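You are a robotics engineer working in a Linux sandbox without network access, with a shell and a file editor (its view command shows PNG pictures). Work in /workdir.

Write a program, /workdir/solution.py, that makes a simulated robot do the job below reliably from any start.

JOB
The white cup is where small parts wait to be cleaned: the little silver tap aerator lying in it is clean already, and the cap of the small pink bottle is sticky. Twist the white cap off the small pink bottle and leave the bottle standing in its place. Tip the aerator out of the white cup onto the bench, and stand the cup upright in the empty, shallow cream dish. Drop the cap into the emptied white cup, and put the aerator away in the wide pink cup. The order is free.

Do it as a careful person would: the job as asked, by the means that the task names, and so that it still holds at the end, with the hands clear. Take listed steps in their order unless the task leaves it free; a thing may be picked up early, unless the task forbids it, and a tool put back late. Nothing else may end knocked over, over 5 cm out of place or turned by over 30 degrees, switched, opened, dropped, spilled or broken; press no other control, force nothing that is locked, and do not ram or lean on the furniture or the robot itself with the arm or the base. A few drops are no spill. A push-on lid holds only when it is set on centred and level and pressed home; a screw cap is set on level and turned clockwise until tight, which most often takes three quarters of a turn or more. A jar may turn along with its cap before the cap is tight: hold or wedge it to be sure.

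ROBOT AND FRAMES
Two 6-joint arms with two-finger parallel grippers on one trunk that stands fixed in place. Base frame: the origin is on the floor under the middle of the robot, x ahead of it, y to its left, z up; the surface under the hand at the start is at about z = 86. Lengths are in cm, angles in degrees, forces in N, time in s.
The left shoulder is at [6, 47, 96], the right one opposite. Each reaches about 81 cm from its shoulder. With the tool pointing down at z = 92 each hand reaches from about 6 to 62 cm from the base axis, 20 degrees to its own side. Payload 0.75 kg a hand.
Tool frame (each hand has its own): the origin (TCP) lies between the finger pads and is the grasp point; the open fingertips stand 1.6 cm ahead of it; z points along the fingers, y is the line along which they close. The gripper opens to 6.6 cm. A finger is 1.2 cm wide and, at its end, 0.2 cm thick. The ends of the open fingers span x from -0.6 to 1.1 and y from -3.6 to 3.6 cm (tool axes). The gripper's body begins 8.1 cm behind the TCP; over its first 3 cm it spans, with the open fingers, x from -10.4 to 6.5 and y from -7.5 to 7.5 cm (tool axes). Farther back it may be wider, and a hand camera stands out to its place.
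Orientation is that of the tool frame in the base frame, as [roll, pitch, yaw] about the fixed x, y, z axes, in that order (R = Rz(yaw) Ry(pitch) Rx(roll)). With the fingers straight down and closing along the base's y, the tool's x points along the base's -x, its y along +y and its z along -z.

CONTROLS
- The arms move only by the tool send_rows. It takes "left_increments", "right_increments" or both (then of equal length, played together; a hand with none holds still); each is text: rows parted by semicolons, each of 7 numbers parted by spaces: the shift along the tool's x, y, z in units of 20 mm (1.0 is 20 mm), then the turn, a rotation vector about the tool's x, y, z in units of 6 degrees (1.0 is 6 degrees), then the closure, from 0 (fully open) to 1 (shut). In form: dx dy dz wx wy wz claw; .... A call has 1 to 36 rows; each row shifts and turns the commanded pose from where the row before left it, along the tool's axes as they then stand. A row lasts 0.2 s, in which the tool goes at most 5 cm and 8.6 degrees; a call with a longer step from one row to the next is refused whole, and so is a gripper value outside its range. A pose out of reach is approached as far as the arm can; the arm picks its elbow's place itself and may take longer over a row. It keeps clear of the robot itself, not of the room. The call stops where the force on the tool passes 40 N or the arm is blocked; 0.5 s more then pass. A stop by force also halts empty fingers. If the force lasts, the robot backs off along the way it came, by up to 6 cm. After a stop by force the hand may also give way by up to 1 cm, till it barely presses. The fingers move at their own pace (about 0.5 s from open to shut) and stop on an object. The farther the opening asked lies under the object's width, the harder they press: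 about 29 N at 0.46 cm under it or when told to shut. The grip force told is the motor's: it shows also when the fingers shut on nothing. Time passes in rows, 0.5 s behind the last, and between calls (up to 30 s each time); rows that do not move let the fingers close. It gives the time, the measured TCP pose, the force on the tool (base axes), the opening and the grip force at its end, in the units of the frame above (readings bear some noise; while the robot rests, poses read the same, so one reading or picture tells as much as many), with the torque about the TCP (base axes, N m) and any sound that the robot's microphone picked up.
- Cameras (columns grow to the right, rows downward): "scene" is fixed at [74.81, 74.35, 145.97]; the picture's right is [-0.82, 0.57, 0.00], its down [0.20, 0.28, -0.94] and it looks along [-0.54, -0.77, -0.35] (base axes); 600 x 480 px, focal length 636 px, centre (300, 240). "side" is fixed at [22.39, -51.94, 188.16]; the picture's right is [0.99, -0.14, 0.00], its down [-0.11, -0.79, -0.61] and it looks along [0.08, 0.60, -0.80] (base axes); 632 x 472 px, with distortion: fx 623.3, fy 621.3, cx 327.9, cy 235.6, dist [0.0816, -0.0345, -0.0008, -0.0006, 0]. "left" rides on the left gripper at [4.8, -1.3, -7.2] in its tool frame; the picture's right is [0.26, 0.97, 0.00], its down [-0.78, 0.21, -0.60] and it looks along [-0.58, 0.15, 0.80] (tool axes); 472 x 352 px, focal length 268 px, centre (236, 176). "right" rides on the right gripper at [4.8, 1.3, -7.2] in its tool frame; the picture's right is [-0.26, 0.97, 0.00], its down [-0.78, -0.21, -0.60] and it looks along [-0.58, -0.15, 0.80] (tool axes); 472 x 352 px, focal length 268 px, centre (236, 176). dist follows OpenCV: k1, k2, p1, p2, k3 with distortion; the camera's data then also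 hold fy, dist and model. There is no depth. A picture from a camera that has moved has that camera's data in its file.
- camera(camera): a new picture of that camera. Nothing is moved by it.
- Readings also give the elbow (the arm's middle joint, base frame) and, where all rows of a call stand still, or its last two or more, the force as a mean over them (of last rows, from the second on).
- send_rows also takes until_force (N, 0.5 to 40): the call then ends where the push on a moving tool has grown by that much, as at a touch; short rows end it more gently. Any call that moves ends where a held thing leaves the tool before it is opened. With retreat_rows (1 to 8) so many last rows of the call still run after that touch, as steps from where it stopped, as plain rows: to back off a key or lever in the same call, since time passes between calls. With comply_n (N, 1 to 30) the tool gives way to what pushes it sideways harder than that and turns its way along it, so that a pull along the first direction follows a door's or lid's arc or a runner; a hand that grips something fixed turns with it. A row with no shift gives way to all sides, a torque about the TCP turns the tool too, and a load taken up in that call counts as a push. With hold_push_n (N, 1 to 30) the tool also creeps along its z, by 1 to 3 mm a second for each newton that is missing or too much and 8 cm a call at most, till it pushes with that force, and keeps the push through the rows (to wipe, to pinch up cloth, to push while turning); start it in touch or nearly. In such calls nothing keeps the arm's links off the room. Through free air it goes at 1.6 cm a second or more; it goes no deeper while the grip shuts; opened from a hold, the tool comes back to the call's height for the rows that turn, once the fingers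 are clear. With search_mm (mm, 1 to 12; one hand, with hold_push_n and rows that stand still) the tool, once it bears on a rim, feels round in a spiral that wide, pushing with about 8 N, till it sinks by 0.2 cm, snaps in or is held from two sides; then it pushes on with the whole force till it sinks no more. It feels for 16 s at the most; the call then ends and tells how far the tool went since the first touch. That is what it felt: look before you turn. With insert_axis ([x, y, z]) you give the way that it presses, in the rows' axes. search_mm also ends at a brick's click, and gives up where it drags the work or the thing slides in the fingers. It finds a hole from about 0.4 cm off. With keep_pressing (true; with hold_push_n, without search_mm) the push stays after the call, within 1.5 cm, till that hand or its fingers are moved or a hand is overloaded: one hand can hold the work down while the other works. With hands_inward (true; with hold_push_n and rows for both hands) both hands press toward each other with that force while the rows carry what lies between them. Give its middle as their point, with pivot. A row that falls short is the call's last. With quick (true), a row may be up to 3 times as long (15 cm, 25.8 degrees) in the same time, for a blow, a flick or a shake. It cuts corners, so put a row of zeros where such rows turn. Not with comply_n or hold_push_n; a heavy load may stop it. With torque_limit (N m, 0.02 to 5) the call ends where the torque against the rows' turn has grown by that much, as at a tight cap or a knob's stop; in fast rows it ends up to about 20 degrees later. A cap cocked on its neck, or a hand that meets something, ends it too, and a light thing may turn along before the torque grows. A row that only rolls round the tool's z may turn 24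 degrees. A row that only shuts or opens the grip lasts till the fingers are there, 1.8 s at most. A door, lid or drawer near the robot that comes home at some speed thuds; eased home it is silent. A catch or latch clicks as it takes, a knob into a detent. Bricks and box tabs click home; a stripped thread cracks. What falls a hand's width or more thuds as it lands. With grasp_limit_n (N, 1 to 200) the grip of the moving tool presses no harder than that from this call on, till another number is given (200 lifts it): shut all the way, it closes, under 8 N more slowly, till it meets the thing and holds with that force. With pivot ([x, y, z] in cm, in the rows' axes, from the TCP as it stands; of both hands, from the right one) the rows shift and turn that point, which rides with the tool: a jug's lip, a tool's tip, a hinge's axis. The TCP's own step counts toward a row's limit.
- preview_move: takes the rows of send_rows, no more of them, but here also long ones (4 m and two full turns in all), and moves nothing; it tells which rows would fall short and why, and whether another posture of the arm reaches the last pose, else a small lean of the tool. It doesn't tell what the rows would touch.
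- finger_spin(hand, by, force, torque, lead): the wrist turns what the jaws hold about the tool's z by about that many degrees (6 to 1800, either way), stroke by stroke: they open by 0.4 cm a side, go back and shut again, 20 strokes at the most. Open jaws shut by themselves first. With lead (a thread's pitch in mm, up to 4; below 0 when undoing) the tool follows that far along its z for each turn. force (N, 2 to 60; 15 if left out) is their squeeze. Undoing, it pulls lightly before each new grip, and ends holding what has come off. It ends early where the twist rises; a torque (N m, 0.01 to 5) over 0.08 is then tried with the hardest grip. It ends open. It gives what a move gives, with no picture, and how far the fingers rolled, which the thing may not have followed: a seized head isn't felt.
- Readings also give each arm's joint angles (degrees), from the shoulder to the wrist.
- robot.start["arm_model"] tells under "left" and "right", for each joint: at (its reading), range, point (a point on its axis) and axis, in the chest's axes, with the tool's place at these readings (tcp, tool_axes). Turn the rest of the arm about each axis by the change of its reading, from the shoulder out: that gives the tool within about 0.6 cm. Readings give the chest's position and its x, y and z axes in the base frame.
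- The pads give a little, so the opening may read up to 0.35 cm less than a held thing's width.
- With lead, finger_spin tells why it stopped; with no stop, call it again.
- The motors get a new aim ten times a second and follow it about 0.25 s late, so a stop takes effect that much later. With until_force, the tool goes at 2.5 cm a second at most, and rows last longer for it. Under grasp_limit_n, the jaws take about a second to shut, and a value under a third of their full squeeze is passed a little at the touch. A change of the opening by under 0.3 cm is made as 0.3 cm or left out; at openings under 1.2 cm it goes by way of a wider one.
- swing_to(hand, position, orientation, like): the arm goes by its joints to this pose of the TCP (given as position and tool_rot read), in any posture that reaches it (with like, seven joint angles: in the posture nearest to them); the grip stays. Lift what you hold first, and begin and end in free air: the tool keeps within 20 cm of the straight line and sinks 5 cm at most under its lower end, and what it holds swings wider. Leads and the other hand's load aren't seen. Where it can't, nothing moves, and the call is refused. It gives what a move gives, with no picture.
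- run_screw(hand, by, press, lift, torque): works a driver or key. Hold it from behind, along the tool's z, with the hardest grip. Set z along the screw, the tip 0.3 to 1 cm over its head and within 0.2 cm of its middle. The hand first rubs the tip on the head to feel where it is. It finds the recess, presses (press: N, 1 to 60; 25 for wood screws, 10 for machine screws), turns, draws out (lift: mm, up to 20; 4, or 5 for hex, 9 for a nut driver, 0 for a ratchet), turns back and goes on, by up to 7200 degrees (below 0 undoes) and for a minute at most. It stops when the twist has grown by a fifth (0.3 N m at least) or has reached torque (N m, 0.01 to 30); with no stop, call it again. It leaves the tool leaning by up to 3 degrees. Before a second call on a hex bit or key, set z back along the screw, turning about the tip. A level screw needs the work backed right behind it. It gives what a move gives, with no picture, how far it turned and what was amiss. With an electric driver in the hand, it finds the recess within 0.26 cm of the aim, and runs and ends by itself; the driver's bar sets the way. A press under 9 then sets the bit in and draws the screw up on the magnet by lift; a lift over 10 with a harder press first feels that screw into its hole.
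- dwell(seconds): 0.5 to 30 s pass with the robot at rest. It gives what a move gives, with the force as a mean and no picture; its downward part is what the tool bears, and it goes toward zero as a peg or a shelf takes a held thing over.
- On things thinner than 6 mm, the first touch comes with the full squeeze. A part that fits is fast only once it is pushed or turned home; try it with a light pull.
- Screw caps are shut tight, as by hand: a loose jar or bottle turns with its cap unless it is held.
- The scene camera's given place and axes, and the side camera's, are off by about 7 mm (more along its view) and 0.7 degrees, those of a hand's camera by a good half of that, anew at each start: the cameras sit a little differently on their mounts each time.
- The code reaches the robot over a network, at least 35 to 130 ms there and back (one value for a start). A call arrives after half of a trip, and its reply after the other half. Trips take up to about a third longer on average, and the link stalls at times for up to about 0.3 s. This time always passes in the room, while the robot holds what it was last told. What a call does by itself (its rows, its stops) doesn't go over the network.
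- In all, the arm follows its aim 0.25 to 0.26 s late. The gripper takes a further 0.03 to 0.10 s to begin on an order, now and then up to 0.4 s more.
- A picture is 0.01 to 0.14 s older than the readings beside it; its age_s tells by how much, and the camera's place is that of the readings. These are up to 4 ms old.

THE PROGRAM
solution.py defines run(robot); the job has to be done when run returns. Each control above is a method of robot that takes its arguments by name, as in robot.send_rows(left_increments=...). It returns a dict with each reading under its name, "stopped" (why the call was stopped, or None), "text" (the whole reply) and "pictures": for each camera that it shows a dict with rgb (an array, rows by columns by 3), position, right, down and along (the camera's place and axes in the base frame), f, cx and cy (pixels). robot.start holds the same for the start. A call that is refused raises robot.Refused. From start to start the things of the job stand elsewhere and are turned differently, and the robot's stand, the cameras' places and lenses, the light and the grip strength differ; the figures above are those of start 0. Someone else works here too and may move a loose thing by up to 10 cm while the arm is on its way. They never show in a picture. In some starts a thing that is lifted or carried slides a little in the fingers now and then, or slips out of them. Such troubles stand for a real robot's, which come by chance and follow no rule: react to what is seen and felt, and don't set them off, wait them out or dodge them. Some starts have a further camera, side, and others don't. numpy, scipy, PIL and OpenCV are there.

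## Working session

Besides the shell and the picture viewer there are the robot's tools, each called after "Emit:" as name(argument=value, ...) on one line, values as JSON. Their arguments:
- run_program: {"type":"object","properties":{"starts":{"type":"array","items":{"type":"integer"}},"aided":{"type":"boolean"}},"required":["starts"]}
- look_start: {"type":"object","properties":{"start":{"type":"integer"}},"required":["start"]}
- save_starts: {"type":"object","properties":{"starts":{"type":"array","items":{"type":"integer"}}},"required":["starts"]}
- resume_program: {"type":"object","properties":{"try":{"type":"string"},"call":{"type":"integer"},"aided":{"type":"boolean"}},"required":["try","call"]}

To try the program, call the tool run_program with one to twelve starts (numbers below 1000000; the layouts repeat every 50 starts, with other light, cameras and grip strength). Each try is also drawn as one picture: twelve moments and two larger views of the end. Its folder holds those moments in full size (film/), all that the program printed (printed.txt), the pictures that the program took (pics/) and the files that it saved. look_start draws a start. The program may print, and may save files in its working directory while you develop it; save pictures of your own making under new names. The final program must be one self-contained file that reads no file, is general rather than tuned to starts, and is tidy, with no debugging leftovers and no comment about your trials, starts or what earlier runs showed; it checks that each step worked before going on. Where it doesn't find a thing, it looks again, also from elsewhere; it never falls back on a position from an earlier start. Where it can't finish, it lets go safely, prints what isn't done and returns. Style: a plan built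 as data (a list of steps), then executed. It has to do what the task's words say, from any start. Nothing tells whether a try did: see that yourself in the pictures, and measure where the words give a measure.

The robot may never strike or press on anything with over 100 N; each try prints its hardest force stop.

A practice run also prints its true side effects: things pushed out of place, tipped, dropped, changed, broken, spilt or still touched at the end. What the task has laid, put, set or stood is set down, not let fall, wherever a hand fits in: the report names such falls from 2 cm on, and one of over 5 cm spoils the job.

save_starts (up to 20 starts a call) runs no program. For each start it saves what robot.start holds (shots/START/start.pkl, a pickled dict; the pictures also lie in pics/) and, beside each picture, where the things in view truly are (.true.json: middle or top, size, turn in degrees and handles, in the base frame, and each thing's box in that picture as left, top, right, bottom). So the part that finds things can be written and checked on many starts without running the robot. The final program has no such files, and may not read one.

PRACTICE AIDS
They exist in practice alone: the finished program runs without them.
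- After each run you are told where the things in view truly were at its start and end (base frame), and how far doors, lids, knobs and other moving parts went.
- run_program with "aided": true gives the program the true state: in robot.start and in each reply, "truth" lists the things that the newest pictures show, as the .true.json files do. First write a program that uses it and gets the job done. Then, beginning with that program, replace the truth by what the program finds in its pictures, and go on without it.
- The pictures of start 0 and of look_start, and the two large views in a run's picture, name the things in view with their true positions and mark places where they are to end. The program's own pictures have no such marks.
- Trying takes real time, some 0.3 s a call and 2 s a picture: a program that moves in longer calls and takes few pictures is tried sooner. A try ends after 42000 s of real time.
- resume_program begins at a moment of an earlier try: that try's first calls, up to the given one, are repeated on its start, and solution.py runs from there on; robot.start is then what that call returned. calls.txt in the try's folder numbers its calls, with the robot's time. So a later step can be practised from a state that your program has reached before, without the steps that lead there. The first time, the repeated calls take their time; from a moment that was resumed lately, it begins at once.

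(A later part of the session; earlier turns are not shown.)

```bash
cd /workdir/dev; cat src/c_view.py src/d_calib.py src/f_bench.py
```

```text
# ----------------------------------------------------------------------------- pictures

AREA = ((16.0, 76.0), (-64.0, 56.0))       # the stretch of bench that the robot concerns itself with

# Corners of a finger's outline as its hand's camera sees it: tool x, y beyond half the gap, z.
FINGER_OUTLINE = np.array([[1.36, 1.17, -0.83], [0.90, 0.05, 1.60],
                           [-0.09, 0.01, 1.49], [-1.38, 0.36, -2.11]])


def camera_pose(picture):
    axes = np.stack([picture["right"], picture["down"], picture["along"]], 1)
    return Pose(np.array(picture["position"], float), rot(rotvec(axes)))


class View:
    """A picture with the pose of the camera that took it."""

    def __init__(self, picture, pose, arm=None):
        self.rgb, self.pose, self.arm = picture["rgb"], pose, arm
        self.focal = float(picture["f"])
        self.centre = np.array([picture["cx"], picture["cy"]], float)
        self.size = np.array(self.rgb.shape[1::-1])
        self.edges = {}
        if picture.get("dist") is not None:
            given = np.array([[self.focal, 0, self.centre[0]],
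                              [0, picture.get("fy", self.focal), self.centre[1]], [0, 0, 1]])
            square = given.copy()
            square[1, 1] = self.focal
            self.rgb = cv2.undistort(self.rgb, given, np.array(picture["dist"]), None, square)
        if arm:
            self.q, self.rounding, self.width = arm.q, arm.rounding, arm.width

    def project(self, points):
        """Pixel coordinates of points, and whether they fall inside the picture."""
        c = (points - self.pose.p) @ self.pose.R
        uv = self.centre + self.focal * c[..., :2] / np.maximum(c[..., 2:], 0.3)
        return uv, (c[..., 2] > 0.3) & (uv > 2).all(-1) & (uv < self.size - 2).all(-1)

    def rays(self, uv):
        """Directions, in the camera's axes, through pixel coordinates."""
        return np.concatenate([(uv - self.centre) / self.focal, np.ones(uv.shape[:-1] + (1,))], -1)


def fit_mount(arm, pictures):
    """The hand camera's true pose in the tool frame, from the outline of the open fingers."""
    tool, camera = arm.read_pose, camera_pose(pictures[-1])
    given = Pose(tool.R.T @ (camera.p - tool.p), tool.R.T @ camera.R)
    view = View(pictures[-1], given)
    light = np.sqrt(np.max([p["rgb"].mean(-1) for p in pictures], 0)).astype(np.float32)
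    spots = np.concatenate([np.linspace(0, 0.95, 14), np.linspace(1.2, 1.8, 5), np.linspace(2.05, 2.99, 18)])

    def outline(x):
        view.pose = Pose(given.p + x[:3], rot(x[3:]) @ given.R)
        pixels, normals = [], []
        for side in (1, -1):
            corners = (FINGER_OUTLINE + [0, arm.width / 2, 0]) * [1, side, 1]
            uv, ahead = (view.project(np.stack([np.interp(s, range(4), c) for c in corners.T], -1))[0]
                         for s in (spots, spots + 0.005))
            pixels.append(uv)
            normals.append(side * unit(ahead - uv)[:, ::-1] * [-1, 1])
        return np.concatenate(pixels), np.concatenate(normals)

    def contrast(x):
        uv, normal = outline(x)
        return np.clip(sample(light, uv + 3 * normal) - sample(light, uv - 3 * normal), -2, 4).sum()

    across = np.arange(-1.1, 1.11, 0.12)
    x = max(lattice(across, across, np.arange(-1, 1.1, 0.33), [0], [0], [0]), key=contrast)
    for reach in (8, 5, 3):
        uv, normal = outline(x)
        steps = np.arange(-reach, reach + 0.01, 0.25)
        profile = sample(light, uv[:, None] + normal[:, None] * steps[:, None])
        slope = ndimage.gaussian_filter1d(profile, 3, axis=1, order=1)
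        edge, clear = uv + normal * steps[slope.argmax(1), None], slope.max(1) > 0.2

        def misfit(x):
            return np.concatenate([((outline(x)[0] - edge) * normal).sum(1) * clear, x[:3], 1.5 * x[3:]])

        x = least_squares(misfit, x, loss="soft_l1", f_scale=0.5).x
    return Pose(given.p + x[:3], rot(x[3:]) @ given.R)


# ----------------------------------------------------------------------------- calibration

ARM_SPREAD = np.array([1.2, 0.6, 1.0, 3.0, 1.5, 3.0, 0.6, 0.4, 0.3])    # of Arm.error
PLAY = np.array([0.05, 0.05, 0.05, 0.15, 0.15, 0.15])    # of a hand camera about its arm's model
FIXED_SPREAD = np.array([1.0, 1.0, 1.0, 0.7, 0.7, 0.7])  # of a fixed camera about its given pose

Marks = namedtuple("Marks", "places rays looks")


def bench_marks(view):
    """Distinct spots of the bench's veining in a view: where they lie and what they look like."""
    xs, ys = (np.arange(low, high, 0.1, dtype=np.float32) for low, high in AREA)
    points = np.stack(np.broadcast_arrays(xs[:, None], ys, np.float32(BENCH)), -1)
    uv, seen = view.project(points)
    seen &= unit(view.pose.p - points)[..., 2] > 0.25
    top = cv2.GaussianBlur(sample(view.rgb, uv).astype(np.float32), (0, 0), 1) + 4
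    seen &= top.mean(-1) > 50
    if seen.sum() < 2000:
        return None
    tint = np.log(top[..., ::2] / top[..., 1:2])
    plain = (seen & (norm(tint - np.median(tint[seen], 0)) < 0.25)).astype(np.float32)
    light = np.log(top[..., 1] + top[..., 2])
    mean = cv2.GaussianBlur(light * plain, (0, 0), 5) / (cv2.GaussianBlur(plain, (0, 0), 5) + 1e-6)
    veins = np.clip(128 + 900 * (light - mean) * plain, 0, 255).astype(np.uint8)
    corners = cv2.goodFeaturesToTrack(veins, 600, 0.01, 5, blockSize=7,
                                      mask=cv2.erode(plain.astype(np.uint8), np.ones((9, 9))))
    if corners is None or len(corners) < 15:
        return None
    keys, looks = cv2.SIFT_create().compute(veins, [cv2.KeyPoint(float(u), float(v), 6, 0)
                                                    for u, v in corners[:, 0]])
    column, row = np.array([key.pt for key in keys]).round().astype(int).T
    return Marks(points[row, column, :2], view.rays(uv[row, column]), looks)


def shared_marks(a, b, slack):
    """Index pairs of the marks that two views share."""
    unlike = (a.looks ** 2).sum(1)[:, None] + (b.looks ** 2).sum(1) - 2 * a.looks @ b.looks.T
    unlike[norm(a.places[:, None] - b.places) > slack] = np.inf
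    i, j = np.arange(len(unlike)), unlike.argmin(1)
    mutual = (unlike.argmin(0)[j] == i) & (unlike[i, j] < 300 ** 2)
    i, j = i[mutual], j[mutual]
    if len(i) < 14:
        return None
    agree = cv2.findHomography(a.places[i], b.places[j], cv2.RANSAC, 0.2)[1]
    if agree is None or agree.sum() < 14:
        return None
    keep = np.flatnonzero(agree)
    keep = keep[::1 + len(keep) // 40]
    return i[keep], j[keep]


def difference(a, b):
    return np.concatenate([a.p - b.p, rotvec(a.R @ inverse(b.R))], -1)


def nudged(pose, change):
    return Pose(pose.p + change[..., :3], rot(change[..., 3:]) @ pose.R)


def on_bench(pose, rays):
    """Where rays meet the bench, and how far along them that is."""
    d = (pose.R @ rays[..., None])[..., 0]
    depth = (BENCH - pose.p[..., 2]) / d[..., 2]
    return pose.p[..., :2] + d[..., :2] * depth[..., None], depth


class Calibration:
    """Finds the cameras' true poses and the arms' errors from the marks that pictures share."""

    def __init__(self, arms):
        self.arms = arms
        self.views, self.links = [], []

    @staticmethod
    def expected(view, error=None):
        """Where a view's camera should be, going by the robot's own account."""
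        if not view.arm:
            return view.given
        tool, mount = view.arm.forward(view.q, error), view.arm.mount
        return Pose(tool.p + view.rounding + tool.R @ mount.p, tool.R @ mount.R)

    def add(self, view, partners, slack):
        """Tie a view to earlier ones; tells whether any shared enough marks with it."""
        view.marks = bench_marks(view)
        links = []
        for other in partners if view.marks else []:
            pairs = other.marks and shared_marks(view.marks, other.marks, slack)
            if pairs:
                ends = np.tile([len(self.views), self.views.index(other)], (len(pairs[0]), 1))
                links.append((ends, np.stack([view.marks.rays[pairs[0]], other.marks.rays[pairs[1]]], 1)))
        self.views.append(view)
        self.links += links
        return bool(links)

    def solve(self, tolerances):
        """Gauss-Newton rounds, each ignoring links that are off by much more than so many pixels."""
        ends, rays = (np.concatenate(part) for part in zip(*self.links))
        count = 6 * len(self.views)
        focal = np.array([view.focal for view in self.views])[ends]
        for tolerance in tolerances:
            poses = Pose(*map(np.array, zip(*(view.pose for view in self.views))))

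            def hits(change):
                pose = nudged(poses, change)
                return on_bench(Pose(pose.p[ends], pose.R[ends]), rays)

            spots, depth = hits(np.zeros(6))
            scale = 1 / norm(depth / focal)
            miss = (spots[:, 0] - spots[:, 1]) * scale[:, None]
            weight = 0.7 / np.sqrt(1 + (norm(miss) / tolerance) ** 2)
            slopes = []
            for change in 1e-4 * np.eye(6):
                there, deep = hits(change)
                shrink = (miss[:, None] * (depth * (deep - depth) * (scale[:, None] / focal) ** 2)[..., None])
                slopes.append(((there - spots) * scale[:, None, None] * [[1], [-1]] - shrink) / 1e-4)
            slopes = np.stack(slopes, -1) * weight[:, None, None, None]
            rows, columns = np.broadcast_arrays(np.arange(2 * len(ends)).reshape(-1, 1, 2, 1),
                                                6 * ends[:, :, None, None] + np.arange(6))
            J = sparse.csr_matrix((slopes.ravel(), (rows.ravel(), columns.ravel())),
                                  (2 * len(ends), count + 9 * len(self.arms)))
            A, b = self.priors()
            step = -np.linalg.solve((J.T @ J).toarray() + A.T @ A,
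                                    J.T @ (miss * weight[:, None]).ravel() + A.T @ b)
            for view, change in zip(self.views, step[:count].reshape(-1, 6)):
                view.pose = nudged(view.pose, change)
            for arm, change in zip(self.arms, step[count:].reshape(-1, 9)):
                arm.error = arm.error + change
        good = norm(miss) < 1.5
        self.spots = spots[good, 0]
        self.support = np.bincount(ends[good].ravel(), minlength=len(self.views))

    def priors(self):
        """Linearised ties of each view to its expected pose, and of the arms' errors to zero."""
        count = 6 * len(self.views)
        A = np.eye(count + 9 * len(self.arms))
        b, spread = [], []
        for k, view in enumerate(self.views):
            expected = self.expected(view)
            b.append(difference(view.pose, expected))
            spread.append(PLAY if view.arm else FIXED_SPREAD)
            if view.arm:
                first = count + 9 * self.arms.index(view.arm)
                for i, change in enumerate(1e-3 * np.eye(9)):
                    A[6 * k:6 * k + 6, first + i] = difference(
                        expected, self.expected(view, view.arm.error + change)) / 1e-3
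        spread = np.concatenate(spread + [ARM_SPREAD] * len(self.arms))
        return A / spread[:, None], np.concatenate(b + [arm.error for arm in self.arms]) / spread


# ----------------------------------------------------------------------------- room on the bench

CELL = 0.6
ORIGIN = np.array([AREA[0][0], AREA[1][0], BENCH])
Move = namedtuple("Move", "score poses path room")


def clutter_heights(views, edge, things):
    """How high the other things on the bench stand: space is filled where no view sees bench."""
    def filled(points):
        total, count = np.sum([look_up(view, "foreign", points) for view in views], 0)
        return total > 0.8 * count

    xs, ys = (np.arange(low, high, CELL) for low, high in AREA)
    plane = lattice(xs, ys, [BENCH]).reshape(len(xs), len(ys), 3)
    foot = filled(plane + 0.5 * UP) & (plane[..., 0] > edge + 1)
    for kind, pose in things.items():
        foot &= np.min([kind.distance((plane + z * UP - pose.p) @ pose.R) for z in (0.3, kind.height)], 0) > 1.5
    foot &= ~DISH.covers(things[DISH], plane)
    foot = ndimage.binary_opening(foot, np.ones((2, 2)))
    columns = ndimage.binary_dilation(foot)
    heights = np.arange(1, 45) * CELL
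    solid = np.zeros(foot.shape + heights.shape, bool)
    solid[columns] = filled(plane[columns][:, None] + heights[:, None] * UP)
    solid[foot, :2] = True
    for k in range(2, len(heights)):
        solid[..., k] &= ndimage.binary_dilation(solid[..., k - 2:k].any(-1), np.ones((3, 3)))
    return (solid * heights).max(-1)


class Bench:
    """Where things are, and which moves of the arms keep clear of them and of each other."""

    def __init__(self, arms, heights, edge, things):
        self.arms, self.edge, self.things = arms, edge, things
        empty = np.arange(70) * CELL > heights[..., None] - 0.01
        self.field = (ndimage.distance_transform_edt(empty) - 0.5).astype(np.float32) * CELL
        cells = np.argwhere(heights > 0)
        corners = lattice([-0.5, 0.5], [-0.5, 0.5], [0, 1]) * CELL
        self.columns = np.array([corners * [1, 1, heights[i, j] / CELL] + [i * CELL, j * CELL, 0]
                                 for i, j in cells]).reshape(-1, 8, 3) + ORIGIN

    def bare(self, view, sought):
        """A copy of a view in which everything known but the sought thing is out of sight."""
        view = copy.copy(view)
        free = view.free.copy()
        blot_out(free, view, self.columns)
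        for kind, pose in self.things.items():
            if kind is not sought:
                blot_out(free, view, carried(pose, kind.bodies()))
        view.free, view.edges = cv2.erode(free, np.ones((3, 3))), {}
        return view

    def to_clutter(self, points):
        cells = (points - ORIGIN) / CELL
        return ndimage.map_coordinates(self.field, np.moveaxis(cells, -1, 0), order=1, mode="nearest")

    def to_thing(self, kind, points):
        pose = self.things[kind]
        return kind.distance((points - pose.p) @ pose.R)

    def free_around(self, spots, skip=()):
        """How far the bench is bare around spots on it."""
        low = spots * [1, 1, 0] + (BENCH + 0.6) * UP
        free = np.min([self.to_clutter(low), low[..., 0] - self.edge]
                      + [self.to_thing(kind, low) for kind in self.things if kind not in skip], 0)
        inside = [norm((spots - self.things[cup].p)[..., :2]) < cup.radius
                  for cup in (WHITE_CUP, PINK_CUP) if cup in self.things and cup not in skip]
        return np.maximum(free, 0) * ~np.any([DISH.covers(self.things[DISH], spots)] + inside, 0)

    def room(self, arm, path, gap=None, near=(), partner=None, low=False):
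        """An arm's clearance in each posture.  Fingers and load may come to what is near and, if low, to the bench."""
        centres, radii = arm.body(path, arm.width if gap is None else gap)
        tips = np.arange(len(radii)) < len(radii) - len(HAND) - 20
        room = np.minimum(self.to_clutter(centres), centres[..., 2] - BENCH + 0.3 + 1.2 * tips * low)
        for kind in self.things:
            room = np.minimum(room, self.to_thing(kind, centres) + 9 * tips * (kind in near))
        return (np.minimum(room, self.to_partner(arm, centres, partner)) - radii).min(-1)

    def to_partner(self, arm, points, path=None):
        """How far points are from the other arm, as it stands or anywhere along a path of its."""
        other = self.other(arm)
        centres, radii = other.body(other.q if path is None else path, other.width)
        return np.min([cKDTree(centres[..., radii == radius, :].reshape(-1, 3))
                       .query(points, distance_upper_bound=12)[0] - radius for radius in np.unique(radii)], 0)

    def other(self, arm):
        return self.arms[arm is self.arms[0]]

    def rank(self, arm, options, least=0.6, plenty=2.5, **how):
        """The moves that an arm can make, best first.  An option is (poses, flipped, cost)."""
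        moves = []
        for poses, flipped, cost in options:
            path = arm.follow(poses, flipped)
            if path is not None:
                room = self.room(arm, path, low=True, **how)
                if room.min() >= least:
                    comfort = 0.06 * min(arm.ease(path).min(), 20) + 0.1 * min(arm.bend(path).min(), STRETCHED)
                    score = min(room.min(), plenty) + 0.3 * np.minimum(room, plenty).mean() + comfort - cost
                    moves.append(Move(score, poses, path, room.min()))
        return sorted(moves, key=lambda move: -move.score)

    def route(self, arm, goal, partner=None):
        """A joint path to a posture that keeps clear all the way, or None.  A held cup stays mouth up."""
        start, cup = arm.aim, arm.held is WHITE_CUP

        def leg(a, b, level):
            if level:
                return arm.follow(line([arm.forward(a), arm.forward(b)], 1.5, 4), arm.is_flipped(a))
            return np.linspace(a, b, 2 + int(np.abs(b - a).max() / 2.5))

        def above(q, height, pull):
            pose = arm.forward(q)
            rise = max(BENCH + height - pose.p[2], 0)
            back = unit((arm.shoulder - pose.p) * [1, 1, 0])
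            up = arm.solve(Pose(pose.p + rise * (UP + pull * back), pose.R), arm.is_flipped(q))
            return up if arm.ease(up) > 0 else None

        ends = self.room(arm, np.array([start, goal]), partner=partner)
        manners = [(True, []), (False, [])] if cup else [(False, []), (False, [arm.home])]
        best, shortfall = None, 0.5
        for (level, via), height, pull in itertools.product(manners, (0, 7, 10, 14, 19, 24, 30), (0, 0.6, -0.5)):
            stops = [start, above(start, height, pull), *via, above(goal, height, pull), goal]
            if (pull and not height) or any(stop is None for stop in stops):
                continue
            legs = [leg(a, b, level) for a, b in zip(stops, stops[1:])]
            if any(part is None for part in legs):
                continue
            path = np.concatenate(legs)
            poses = arm.forward(path)
            uprightness = (poses.R @ arm.grip.R)[:, 2, 2] if cup else np.ones(1)
            jump = np.abs(np.diff(np.vstack([path, goal]), axis=0)).max()
            if jump > JUMP or uprightness.min() < min(0.5, uprightness[0] - 0.1):
                continue
            along = np.concatenate([[0], np.cumsum(norm(np.diff(poses.p, axis=0)))])
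            wanted = np.minimum(np.minimum(ends[0] + 0.2 * along, ends[1] + 0.2 * (along[-1] - along)) - 0.2,
                                1.6 if arm.held else 2.5)
            stretch = min(STRETCHED, *arm.bend(path[[0, -1]])) - 2 - arm.bend(path).min()
            lack = max((wanted - self.room(arm, path, partner=partner)).max(), stretch / 60)
            if lack <= 0:
                return path
            if lack < shortfall:
                best, shortfall = path, lack
        return best

    def plan(self, arm, options, what, partner=None, **how):
        """The best move that an arm has a clear way to, and that way."""
        moves = self.rank(arm, options, partner=partner, **how)
        for move in moves[:15] + moves[15::1 + len(moves) // 25]:
            way = self.route(arm, move.path[0], partner=partner)
            if way is not None:
                return move, way
        raise Trouble(f"the {arm.name} hand has no room to {what}")

    def park(self, *arms):
        """Send hands to where they began, in whichever order there is a way."""
        for arm in arms + arms:
            if np.abs(arm.aim - arm.home).max() > 1:
                way = self.route(arm, arm.home)
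                if way is not None:
                    arm.travel(way)
        if any(np.abs(arm.aim - arm.home).max() > 1 for arm in arms):
            raise Trouble("a hand has no clear way back")
```

```bash
cd /workdir/dev; cat src/e_things.py
```

```text
# ----------------------------------------------------------------------------- the things

def circle(radius, height, count=48):
    return spin(2, np.arange(count) * 360 / count)[..., 0] * radius + UP * height


def oblong(half_x, half_y, height):
    """A rectangle with rounded corners."""
    around = circle(1, 0, 64)
    power = 9
    return around * [half_x, half_y, 0] / (np.abs(around) ** power).sum(1)[:, None] ** (1 / power) + UP * height


def tangents(loop):
    return unit(np.roll(loop, -1, 0) - np.roll(loop, 1, 0))


class Kind:
    """A round thing, by its outer radius at some heights.  Its own frame lies in its foot."""

    def __init__(self, name, profile, wall=0.0, small=False):
        self.name, self.wall, self.small = name, wall, small
        self.radii, self.heights = np.array(profile, float).T
        self.radius, self.height = self.radii.max(), self.heights[-1]
        self.least_width = min(2 * self.radii.min(), self.height) - 0.5       # that fingers read on it

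    def middle(self, pose):
        return pose.p + pose.R[:, 2] * self.height / 2

    def lies_alike(self, a, b):
        """Whether two poses of it are as good as the same."""
        aligned = a.R[:, 2] @ b.R[:, 2]
        return norm(self.middle(a) - self.middle(b)) < 0.7 and (abs(aligned) if self.small else aligned) > 0.9

    def resting(self, spot, R):
        """Its pose with the given axes, standing or lying on a spot."""
        height = self.height / 2 if abs(R[2, 2]) > 0.7 else self.radii.mean()
        return Pose(spot + height * UP - R[:, 2] * self.height / 2, R)

    def stances(self, spot, turn):
        """The poses that it may have on a spot."""
        lying = [spin(2, heading) @ spin(1, 90) for heading in range(0, 180, 15)]
        return [self.resting(spot, R) for R in [np.eye(3)] + lying * self.small]

    def surface(self):
        """Points all over the outside."""
        z = np.linspace(0, self.height, 2 + int(self.height / 2))
        return np.concatenate([circle(r, h, 12) for r, h in zip(np.interp(z, self.heights, self.radii), z)])

    def bodies(self):
        """Convex parts that together hide what it hides, each as points on it."""
        return self.surface()[None]

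    def distance(self, points):
        """How far points, in the thing's own frame, are from it."""
        z = points[..., 2]
        out = norm(points[..., :2]) - np.interp(z, self.heights, self.radii)
        if self.wall:
            out = np.minimum(np.maximum(out, -out - self.wall), np.maximum(out, z - FLOOR))
        beyond = np.maximum(z - self.height, -z)
        return np.hypot(np.maximum(out, 0), np.maximum(beyond, 0)) + np.minimum(np.maximum(out, beyond), 0)

    def outline(self, eye):
        """Points on the edges that an eye sees, and the edges' directions there."""
        points, directions = [], []
        for end, outward in ((0, -1), (-1, 1)):
            rim = circle(self.radii[end], self.heights[end], 20)
            face_on = outward * (eye[2] - self.heights[end]) > 0
            seen = face_on | (((eye - rim) * rim)[:, :2].sum(1) > 0)
            points.append(rim[seen])
            directions.append(tangents(rim)[seen])
            if face_on and self.wall and (end or self.small):
                points.append(circle(self.radii[end] - self.wall, self.heights[end], 20)[::2])
                directions.append(tangents(rim)[::2])
        if norm(eye[:2]) > 0.3 * norm(eye) + self.radius:
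            z = np.linspace(0, self.height, 4 if self.small else 8)[1:-1, None]
            for side in (1, -1):
                out = spin(2, bearing(eye) + side * np.degrees(np.arccos(self.radius / norm(eye[:2]))))[:, 0]
                points.append(out * np.interp(z, self.heights, self.radii) + z * UP)
                directions.append(np.tile(UP, (len(z), 1)))
        return np.concatenate(points), np.concatenate(directions)


class Dish(Kind):
    HALF = np.array([7.0, 5.0])

    def stances(self, spot, turn):
        return [Pose(spot, spin(2, turn + more)) for more in (-4, -2, 0, 2, 4)]

    def covers(self, pose, points, margin=0.0):
        """Whether points lie over it, by a margin."""
        return (np.abs((points - pose.p) @ pose.R)[..., :2] < self.HALF - margin).all(-1)

    def surface(self):
        return np.concatenate([oblong(*self.HALF, z)[::2] for z in (0, self.height)])

    def bodies(self):
        wall = np.stack([oblong(*(self.HALF - inset), z) for inset in (0, 0.5) for z in (0, self.height)], 1)
        return np.concatenate([wall, np.roll(wall, 1, 0)], 1)

    def distance(self, points):
        """Only its wall counts; its floor is as good as the bench."""
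        out = np.abs(points[..., :2]) - self.HALF
        wall = np.maximum(norm(np.maximum(out, 0)), -out.max(-1) - 0.7)
        return np.hypot(wall, np.maximum(points[..., 2] - self.height, 0))

    def outline(self, eye):
        rims = [oblong(*(self.HALF - inset), self.height) for inset in (0, self.wall)]
        return np.concatenate(rims), np.concatenate([tangents(rim) for rim in rims])


class Toppled(Kind):
    """A cup on its side."""

    def stances(self, spot, turn):
        return [self.resting(spot, spin(2, heading) @ spin(1, 87)) for heading in range(0, 360, 8)]


WHITE_CUP, TOPPLED_CUP = (form("white cup", [(2.6, 0), (3.0, 7.0)], wall=0.28) for form in (Kind, Toppled))
PINK_CUP = Kind("pink cup", [(3.35, 0), (4.0, 6.0)], wall=0.28)
BOTTLE = Kind("bottle", [(1.45, 0), (1.45, 6.2), (1.1, 6.9), (1.1, 8.4)])
CAP = Kind("cap", [(1.1, 0), (1.1, 1.5)], small=True)
AERATOR = Kind("aerator", [(1.18, 0), (1.18, 1.4)], wall=0.28, small=True)
DISH = Dish("dish", [(8.2, 0), (8.2, 1.6)], wall=0.28)


# ----------------------------------------------------------------------------- finding things in pictures

def ramp(value, low, high):
    return np.clip((value - low) / (high - low), 0, 1)


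def bench_colour(views):
    """The log colour of the bench as one camera renders it."""
    spots = lattice(np.arange(28, 52, 1.5), np.arange(-45, 45, 1.5), [BENCH])
    colours = np.concatenate([sample(view.rgb, uv)[seen] for view in views
                              for uv, seen in [view.project(spots)]])
    colours = colours[colours.mean(1) > 60]
    return np.log(np.median(colours, 0) + 8) if len(colours) > 30 else None


def shades(view, blur, bench=0):
    """A view's log brightness, and its red and blue tints."""
    logs = np.log(cv2.GaussianBlur(view.rgb.astype(np.float32), (0, 0), blur) + 8) - np.float32(bench)
    red, green, blue = np.moveaxis(logs, -1, 0)
    return green, red - green, blue - green


def develop(view, bench, stances):
    """Work out from a view's colours, set against the bench's, what each pixel may show."""
    light, red, blue = shades(view, 0.7, bench)
    ridge = cv2.morphologyEx(light + red / 3, cv2.MORPH_TOPHAT, np.ones((7, 7)))
    light, red, blue = shades(view, 1.3, bench)
    lit = ramp(light, -1.5, -1.1)
    warm = np.clip(0.8 * red - 0.6 * blue, 0, 0.1)            # shadows and veins lean this way
    cues = {"ridge": ramp(ridge, 0.02, 0.25),
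            "pink": ramp(red, 0.1, 0.2) * ramp(blue, 0, 0.06) * ramp(red - blue, -0.08, 0) * lit,
            "white": ramp(blue - red, 0.03, 0.09) * ramp(np.hypot(red + 0.06, blue - 0.06), 0.12, 0.07) * lit,
            "cream": ramp(-red, 0.015, 0.035) * ramp(np.hypot(red + 0.04, blue), 0.05, 0.025) * lit,
            "foreign": np.maximum(ramp(np.hypot(red - 0.8 * warm, blue + 0.6 * warm), 0.03, 0.05), 1 - lit)}
    cues["foreign"] = cv2.dilate(cues["foreign"], np.ones((5, 5)))
    view.cues = {name: (255 * cue).astype(np.uint8) for name, cue in cues.items()}
    view.free = uncovered(view, stances)
    return view


def blot_out(mask, view, bodies):
    """Clear the pixels that convex bodies cover; each is given by points on it."""
    ahead = ((bodies - view.pose.p) @ view.pose.R[:, 2]).min(-1) > 1
    for uv in view.project(bodies[ahead])[0].astype(np.int32):
        cv2.fillConvexPoly(mask, cv2.convexHull(uv), 0)


def uncovered(view, stances):
    """The pixels of a view that the robot and its loads don't hide.  A stance is (arm, posture, gap)."""
    free = cv2.erode(255 * view.rgb.any(-1).astype(np.uint8), np.ones((7, 7)))
    for arm, q, gap in stances:
        if arm.held:
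            blot_out(free, view, carried(joined(arm.forward(q), arm.grip), arm.held.surface())[None])
        if arm is view.arm:
            for side in (1, -1):
                corners = (FINGER_OUTLINE + [0, gap / 2, 0]) * [1, side, 1]
                c, a, b, d = view.project(carried(joined(view.pose, reverse(arm.mount)), corners))[0]
                shape = np.array([a + 700 * unit(c - a), a, b, b + 700 * unit(d - b)]).astype(np.int32)
                cv2.fillPoly(free, [shape], 0)
                cv2.polylines(free, [shape], True, 0, 7)
        else:
            centres, radii = arm.body(q, gap)
            depth = (centres - view.pose.p) @ view.pose.R[:, 2]
            for uv, radius, far in zip(view.project(centres)[0], radii, depth):
                if far > 4:
                    cv2.circle(free, tuple(map(int, uv)), int((radius + 0.5) * view.focal / far), 0, -1)
    return free


def look_up(view, cue, points):
    """A cue's strength at points, and whether the view has a free sight of them."""
    uv, seen = view.project(points)
    seen &= sample(view.free, uv) > 250
    return sample(view.cues[cue], uv) / 255 * seen, seen


def rings(height, *signs):
    return [(cue, circle(radius, height), weight) for cue, radius, weight in signs]


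# What gives a large thing away: a cue that is there ("no": isn't), the level points where, and a weight.
SIGNS = {
    WHITE_CUP: rings(7.0, ("ridge", 2.88, 0.9), ("no ridge", 2.3, 0.3), ("no ridge", 3.5, 0.3), ("white", 2.5, 0.4)),
    TOPPLED_CUP: rings(3.4, ("white", 0.8, 0.3), ("white", 2.1, 0.3), ("no white", 5.8, 0.4)),
    PINK_CUP: rings(6.0, ("ridge", 3.88, 0.5), ("no ridge", 3.3, 0.25), ("no ridge", 4.5, 0.25),
                    ("pink", 3.5, 0.5), ("pink", 2.0, 0.3), ("no pink", 4.8, 0.3)),
    BOTTLE: (rings(6.2, ("pink", 1.1, 0.9), ("no pink", 2.3, 0.8))
             + rings(4.5, ("pink", 1.0, 0.4), ("no pink", 2.6, 0.4))
             + rings(8.4, ("white", 0.6, 0.3), ("no pink", 0.9, 0.3))),
    DISH: [("ridge", oblong(6.86, 4.86, 1.6), 0.7), ("no ridge", oblong(7.6, 5.6, 1.6), 0.4),
           ("cream", oblong(5.8, 3.8, 1.6), 0.5), ("cream", oblong(3.0, 1.5, 1.6), 0.2),
           ("no cream", oblong(8.5, 6.5, 1.6), 0.3)],
}


def sign_scores(views, kind, ground, step):
    """How well the views show a large thing's signs over a grid of spots, and at which turn of it."""
    signs = SIGNS[kind]
    border = int(max(norm(points[:, :2]).max() for _, points, _ in signs) / step) + 2
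    xs, ys = (ground[0, 0, k] + step * np.arange(-border, ground.shape[k] + border) for k in (0, 1))
    ground = lattice(xs, ys, ground[0, 0, 2:]).reshape(len(xs), len(ys), 3)
    layers = {}
    for cue, z in {(cue.removeprefix("no "), points[0, 2]) for cue, points, _ in signs}:
        total, seen = np.zeros((2,) + ground.shape[:2], np.float32)
        for view in views:
            strength, free = look_up(view, cue, ground + z * UP)
            steep = ramp(unit(view.pose.p - ground)[..., 2], 0.2, 0.45)
            total += strength * steep
            seen += free * steep
        layers[cue, z] = total / np.maximum(seen, 1)
        layers["no " + cue, z] = (seen - total) / np.maximum(seen, 1) - 1
    full = sum(weight for cue, _, weight in signs if not cue.startswith("no "))
    turns = np.arange(0, 180 if kind is DISH else 1, 4)
    scores = np.zeros((len(turns),) + ground.shape[:2], np.float32)
    for (k, turn), (cue, points, weight) in itertools.product(enumerate(turns), signs):
        kernel = np.zeros((2 * border + 1,) * 2, np.float32)
        cells = np.round(points @ spin(2, turn).T / step).astype(int) + border
        np.add.at(kernel, (cells[:, 0], cells[:, 1]), weight / full / len(points))
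        scores[k] += cv2.filter2D(layers[cue, points[0, 2]], -1, kernel)
    scores = scores[:, border:-border, border:-border]
    return scores.max(0), turns[scores.argmax(0)]


def specks(view, scale):
    """In a rescaled view: how much crisper or bluer a disc of five pixels' radius is than the ring around it.

    Shadows are too soft to count.  A second layer tells how much of disc and ring is in sight."""
    rgb, free = (cv2.resize(image, None, fx=scale, fy=scale, interpolation=cv2.INTER_AREA)
                 for image in (view.rgb, view.free))
    free = (free > 200).astype(np.float32)
    logs = np.log(cv2.GaussianBlur(rgb.astype(np.float32), (0, 0), 0.5) + 8)
    smooth = cv2.GaussianBlur(logs[..., 1] * free, (0, 0), 1.3) / (cv2.GaussianBlur(free, (0, 0), 1.3) + 1e-4)
    red, _, blue = np.moveaxis(logs - np.log(cv2.medianBlur(rgb, 23) + np.float32(8)), -1, 0)
    odd = ramp(np.abs(logs[..., 1] - smooth) + 0.7 * np.clip(blue - red, 0, 0.12), 0.025, 0.1) * free
    far = np.hypot(*np.mgrid[-11:12, -11:12])
    (disc, disc_seen), (ring, ring_seen) = (
        [cv2.filter2D(image, -1, zone / zone.sum(), borderType=cv2.BORDER_CONSTANT) for image in (odd, free)]
        for zone in (far < 5.2, (far > 8) & (far < 11)))
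    weight = ramp(disc_seen, 0.4, 0.8) * ramp(ring_seen, 0.15, 0.5)
    return np.dstack([(disc / (disc_seen + 0.02) - ring / (ring_seen + 0.02)) * weight, weight])


def speck_scores(views, kind, ground):
    """How much something of a small thing's size stands out from the bench over a grid of spots."""
    total = np.zeros(ground.shape[:-1] + (2,))
    for view in views:
        uv, seen = view.project(ground + UP)
        seen &= unit(view.pose.p - ground)[..., 2] > 0.2
        scales = 5 / 1.3 ** np.round(np.emath.logn(1.3, kind.radius * view.focal / norm(ground - view.pose.p)))
        for scale in np.unique(scales[seen]):
            here = seen & (scales == scale)
            total[here] += sample(specks(view, scale), uv[here] * scale)
    return total[..., 0] / (total[..., 1] + 0.7), np.zeros(ground.shape[:-1])


def candidates(views, kind, area, floor, allowed, count, step=0.2):
    """The likeliest spots for a thing within an area, each as (spot, turn, strength)."""
    xs, ys = (np.arange(low, high, step) for low, high in area)
    ground = lattice(xs, ys, [floor]).reshape(len(xs), len(ys), 3)
    scores, turns = speck_scores(views, kind, ground) if kind.small else sign_scores(views, kind, ground, step)
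    scores = np.where(allowed(ground), scores, -np.inf)
    peaks = sorted(map(tuple, np.argwhere((scores == ndimage.maximum_filter(scores, 13)) & (scores > 0.03))),
                   key=lambda cell: -scores[cell])
    return [(ground[cell], turns[cell], scores[cell]) for cell in peaks[:count]]


def edges(view, point):
    """A view's edges at the scale of what is near a point: direction as a doubled angle, and where it sees."""
    blur = round(max(0.8, 0.1 * view.focal / norm(point - view.pose.p)), 1)
    if blur not in view.edges:
        slopes = [weight * (cv2.Sobel(shade, -1, 1, 0) + 1j * cv2.Sobel(shade, -1, 0, 1)) * 0.31 * np.hypot(blur, 0.8)
                  for shade, weight in zip(shades(view, blur), (1, 2, 2))]
        strength = np.sqrt(sum(np.abs(slope) ** 2 for slope in slopes)) + 1e-6
        turn = sum(slope ** 2 for slope in slopes) / strength / (strength + 0.12)
        view.edges[blur] = (np.dstack([turn.real, turn.imag, np.ones_like(strength)])
                            * (view.free[..., None] / 255)).astype(np.float32)
    return view.edges[blur]


def fit(views, kind, poses, reach):
    """Of some poses, shifted level within reach, the one whose outline the views show best, and how well."""
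    def best_shift(pose, step, reach):
        span = np.arange(-reach, reach + 0.01, step)
        shifts = lattice(span, span, [0])
        total, count = np.zeros((2, len(shifts)))
        for view in views:
            points, directions = kind.outline((view.pose.p - pose.p) @ pose.R)
            here, ahead = (view.project(carried(pose, points + way * directions))[0] for way in (0, 0.05))
            turn = -(unit(ahead - here) @ [1, 1j]) ** 2
            uv, inside = view.project(carried(pose, points) + shifts[:, None])
            found = sample(edges(view, poses[0].p), uv) * inside[..., None] / len(points)
            total += found[..., 0] @ turn.real + found[..., 1] @ turn.imag
            count += found[..., 2].sum(1)
        scores = total / (count + 0.25)
        return Pose(pose.p + shifts[scores.argmax()], pose.R), scores.max()

    pose, _ = max((best_shift(pose, 0.15, reach) for pose in poses), key=lambda found: found[1])
    return best_shift(pose, 0.04, 0.12)


def floor_detail(view, cup, pose):
    """How crisp the edges are that a view shows on a cup's floor.  Shadows and grain give little."""
    span = np.arange(-4, 4, 0.08)
    floor = lattice(span, span, [FLOOR]).reshape(len(span), len(span), 3)
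    eye = view.pose.p - pose.p
    mouth = floor + (eye - floor) * (cup.height - FLOOR) / (eye[2] - FLOOR)
    uv = view.project(pose.p + floor)[0]
    out = np.maximum(norm(floor[..., :2]) - cup.radii[0], norm(mouth[..., :2]) - cup.radius)
    seen = (out < -cup.wall - 0.4) & (sample(view.free, uv) > 250)
    light = np.log(sample(view.rgb, uv) + np.float32(8)).mean(-1)
    detail = np.abs(cv2.GaussianBlur(light, (0, 0), 1) - cv2.GaussianBlur(light, (0, 0), 2))
    return np.percentile(detail[seen], 96) if seen.sum() > 500 else 0


def around(point, reach):
    return [(c - reach, c + reach) for c in point[:2]]
```

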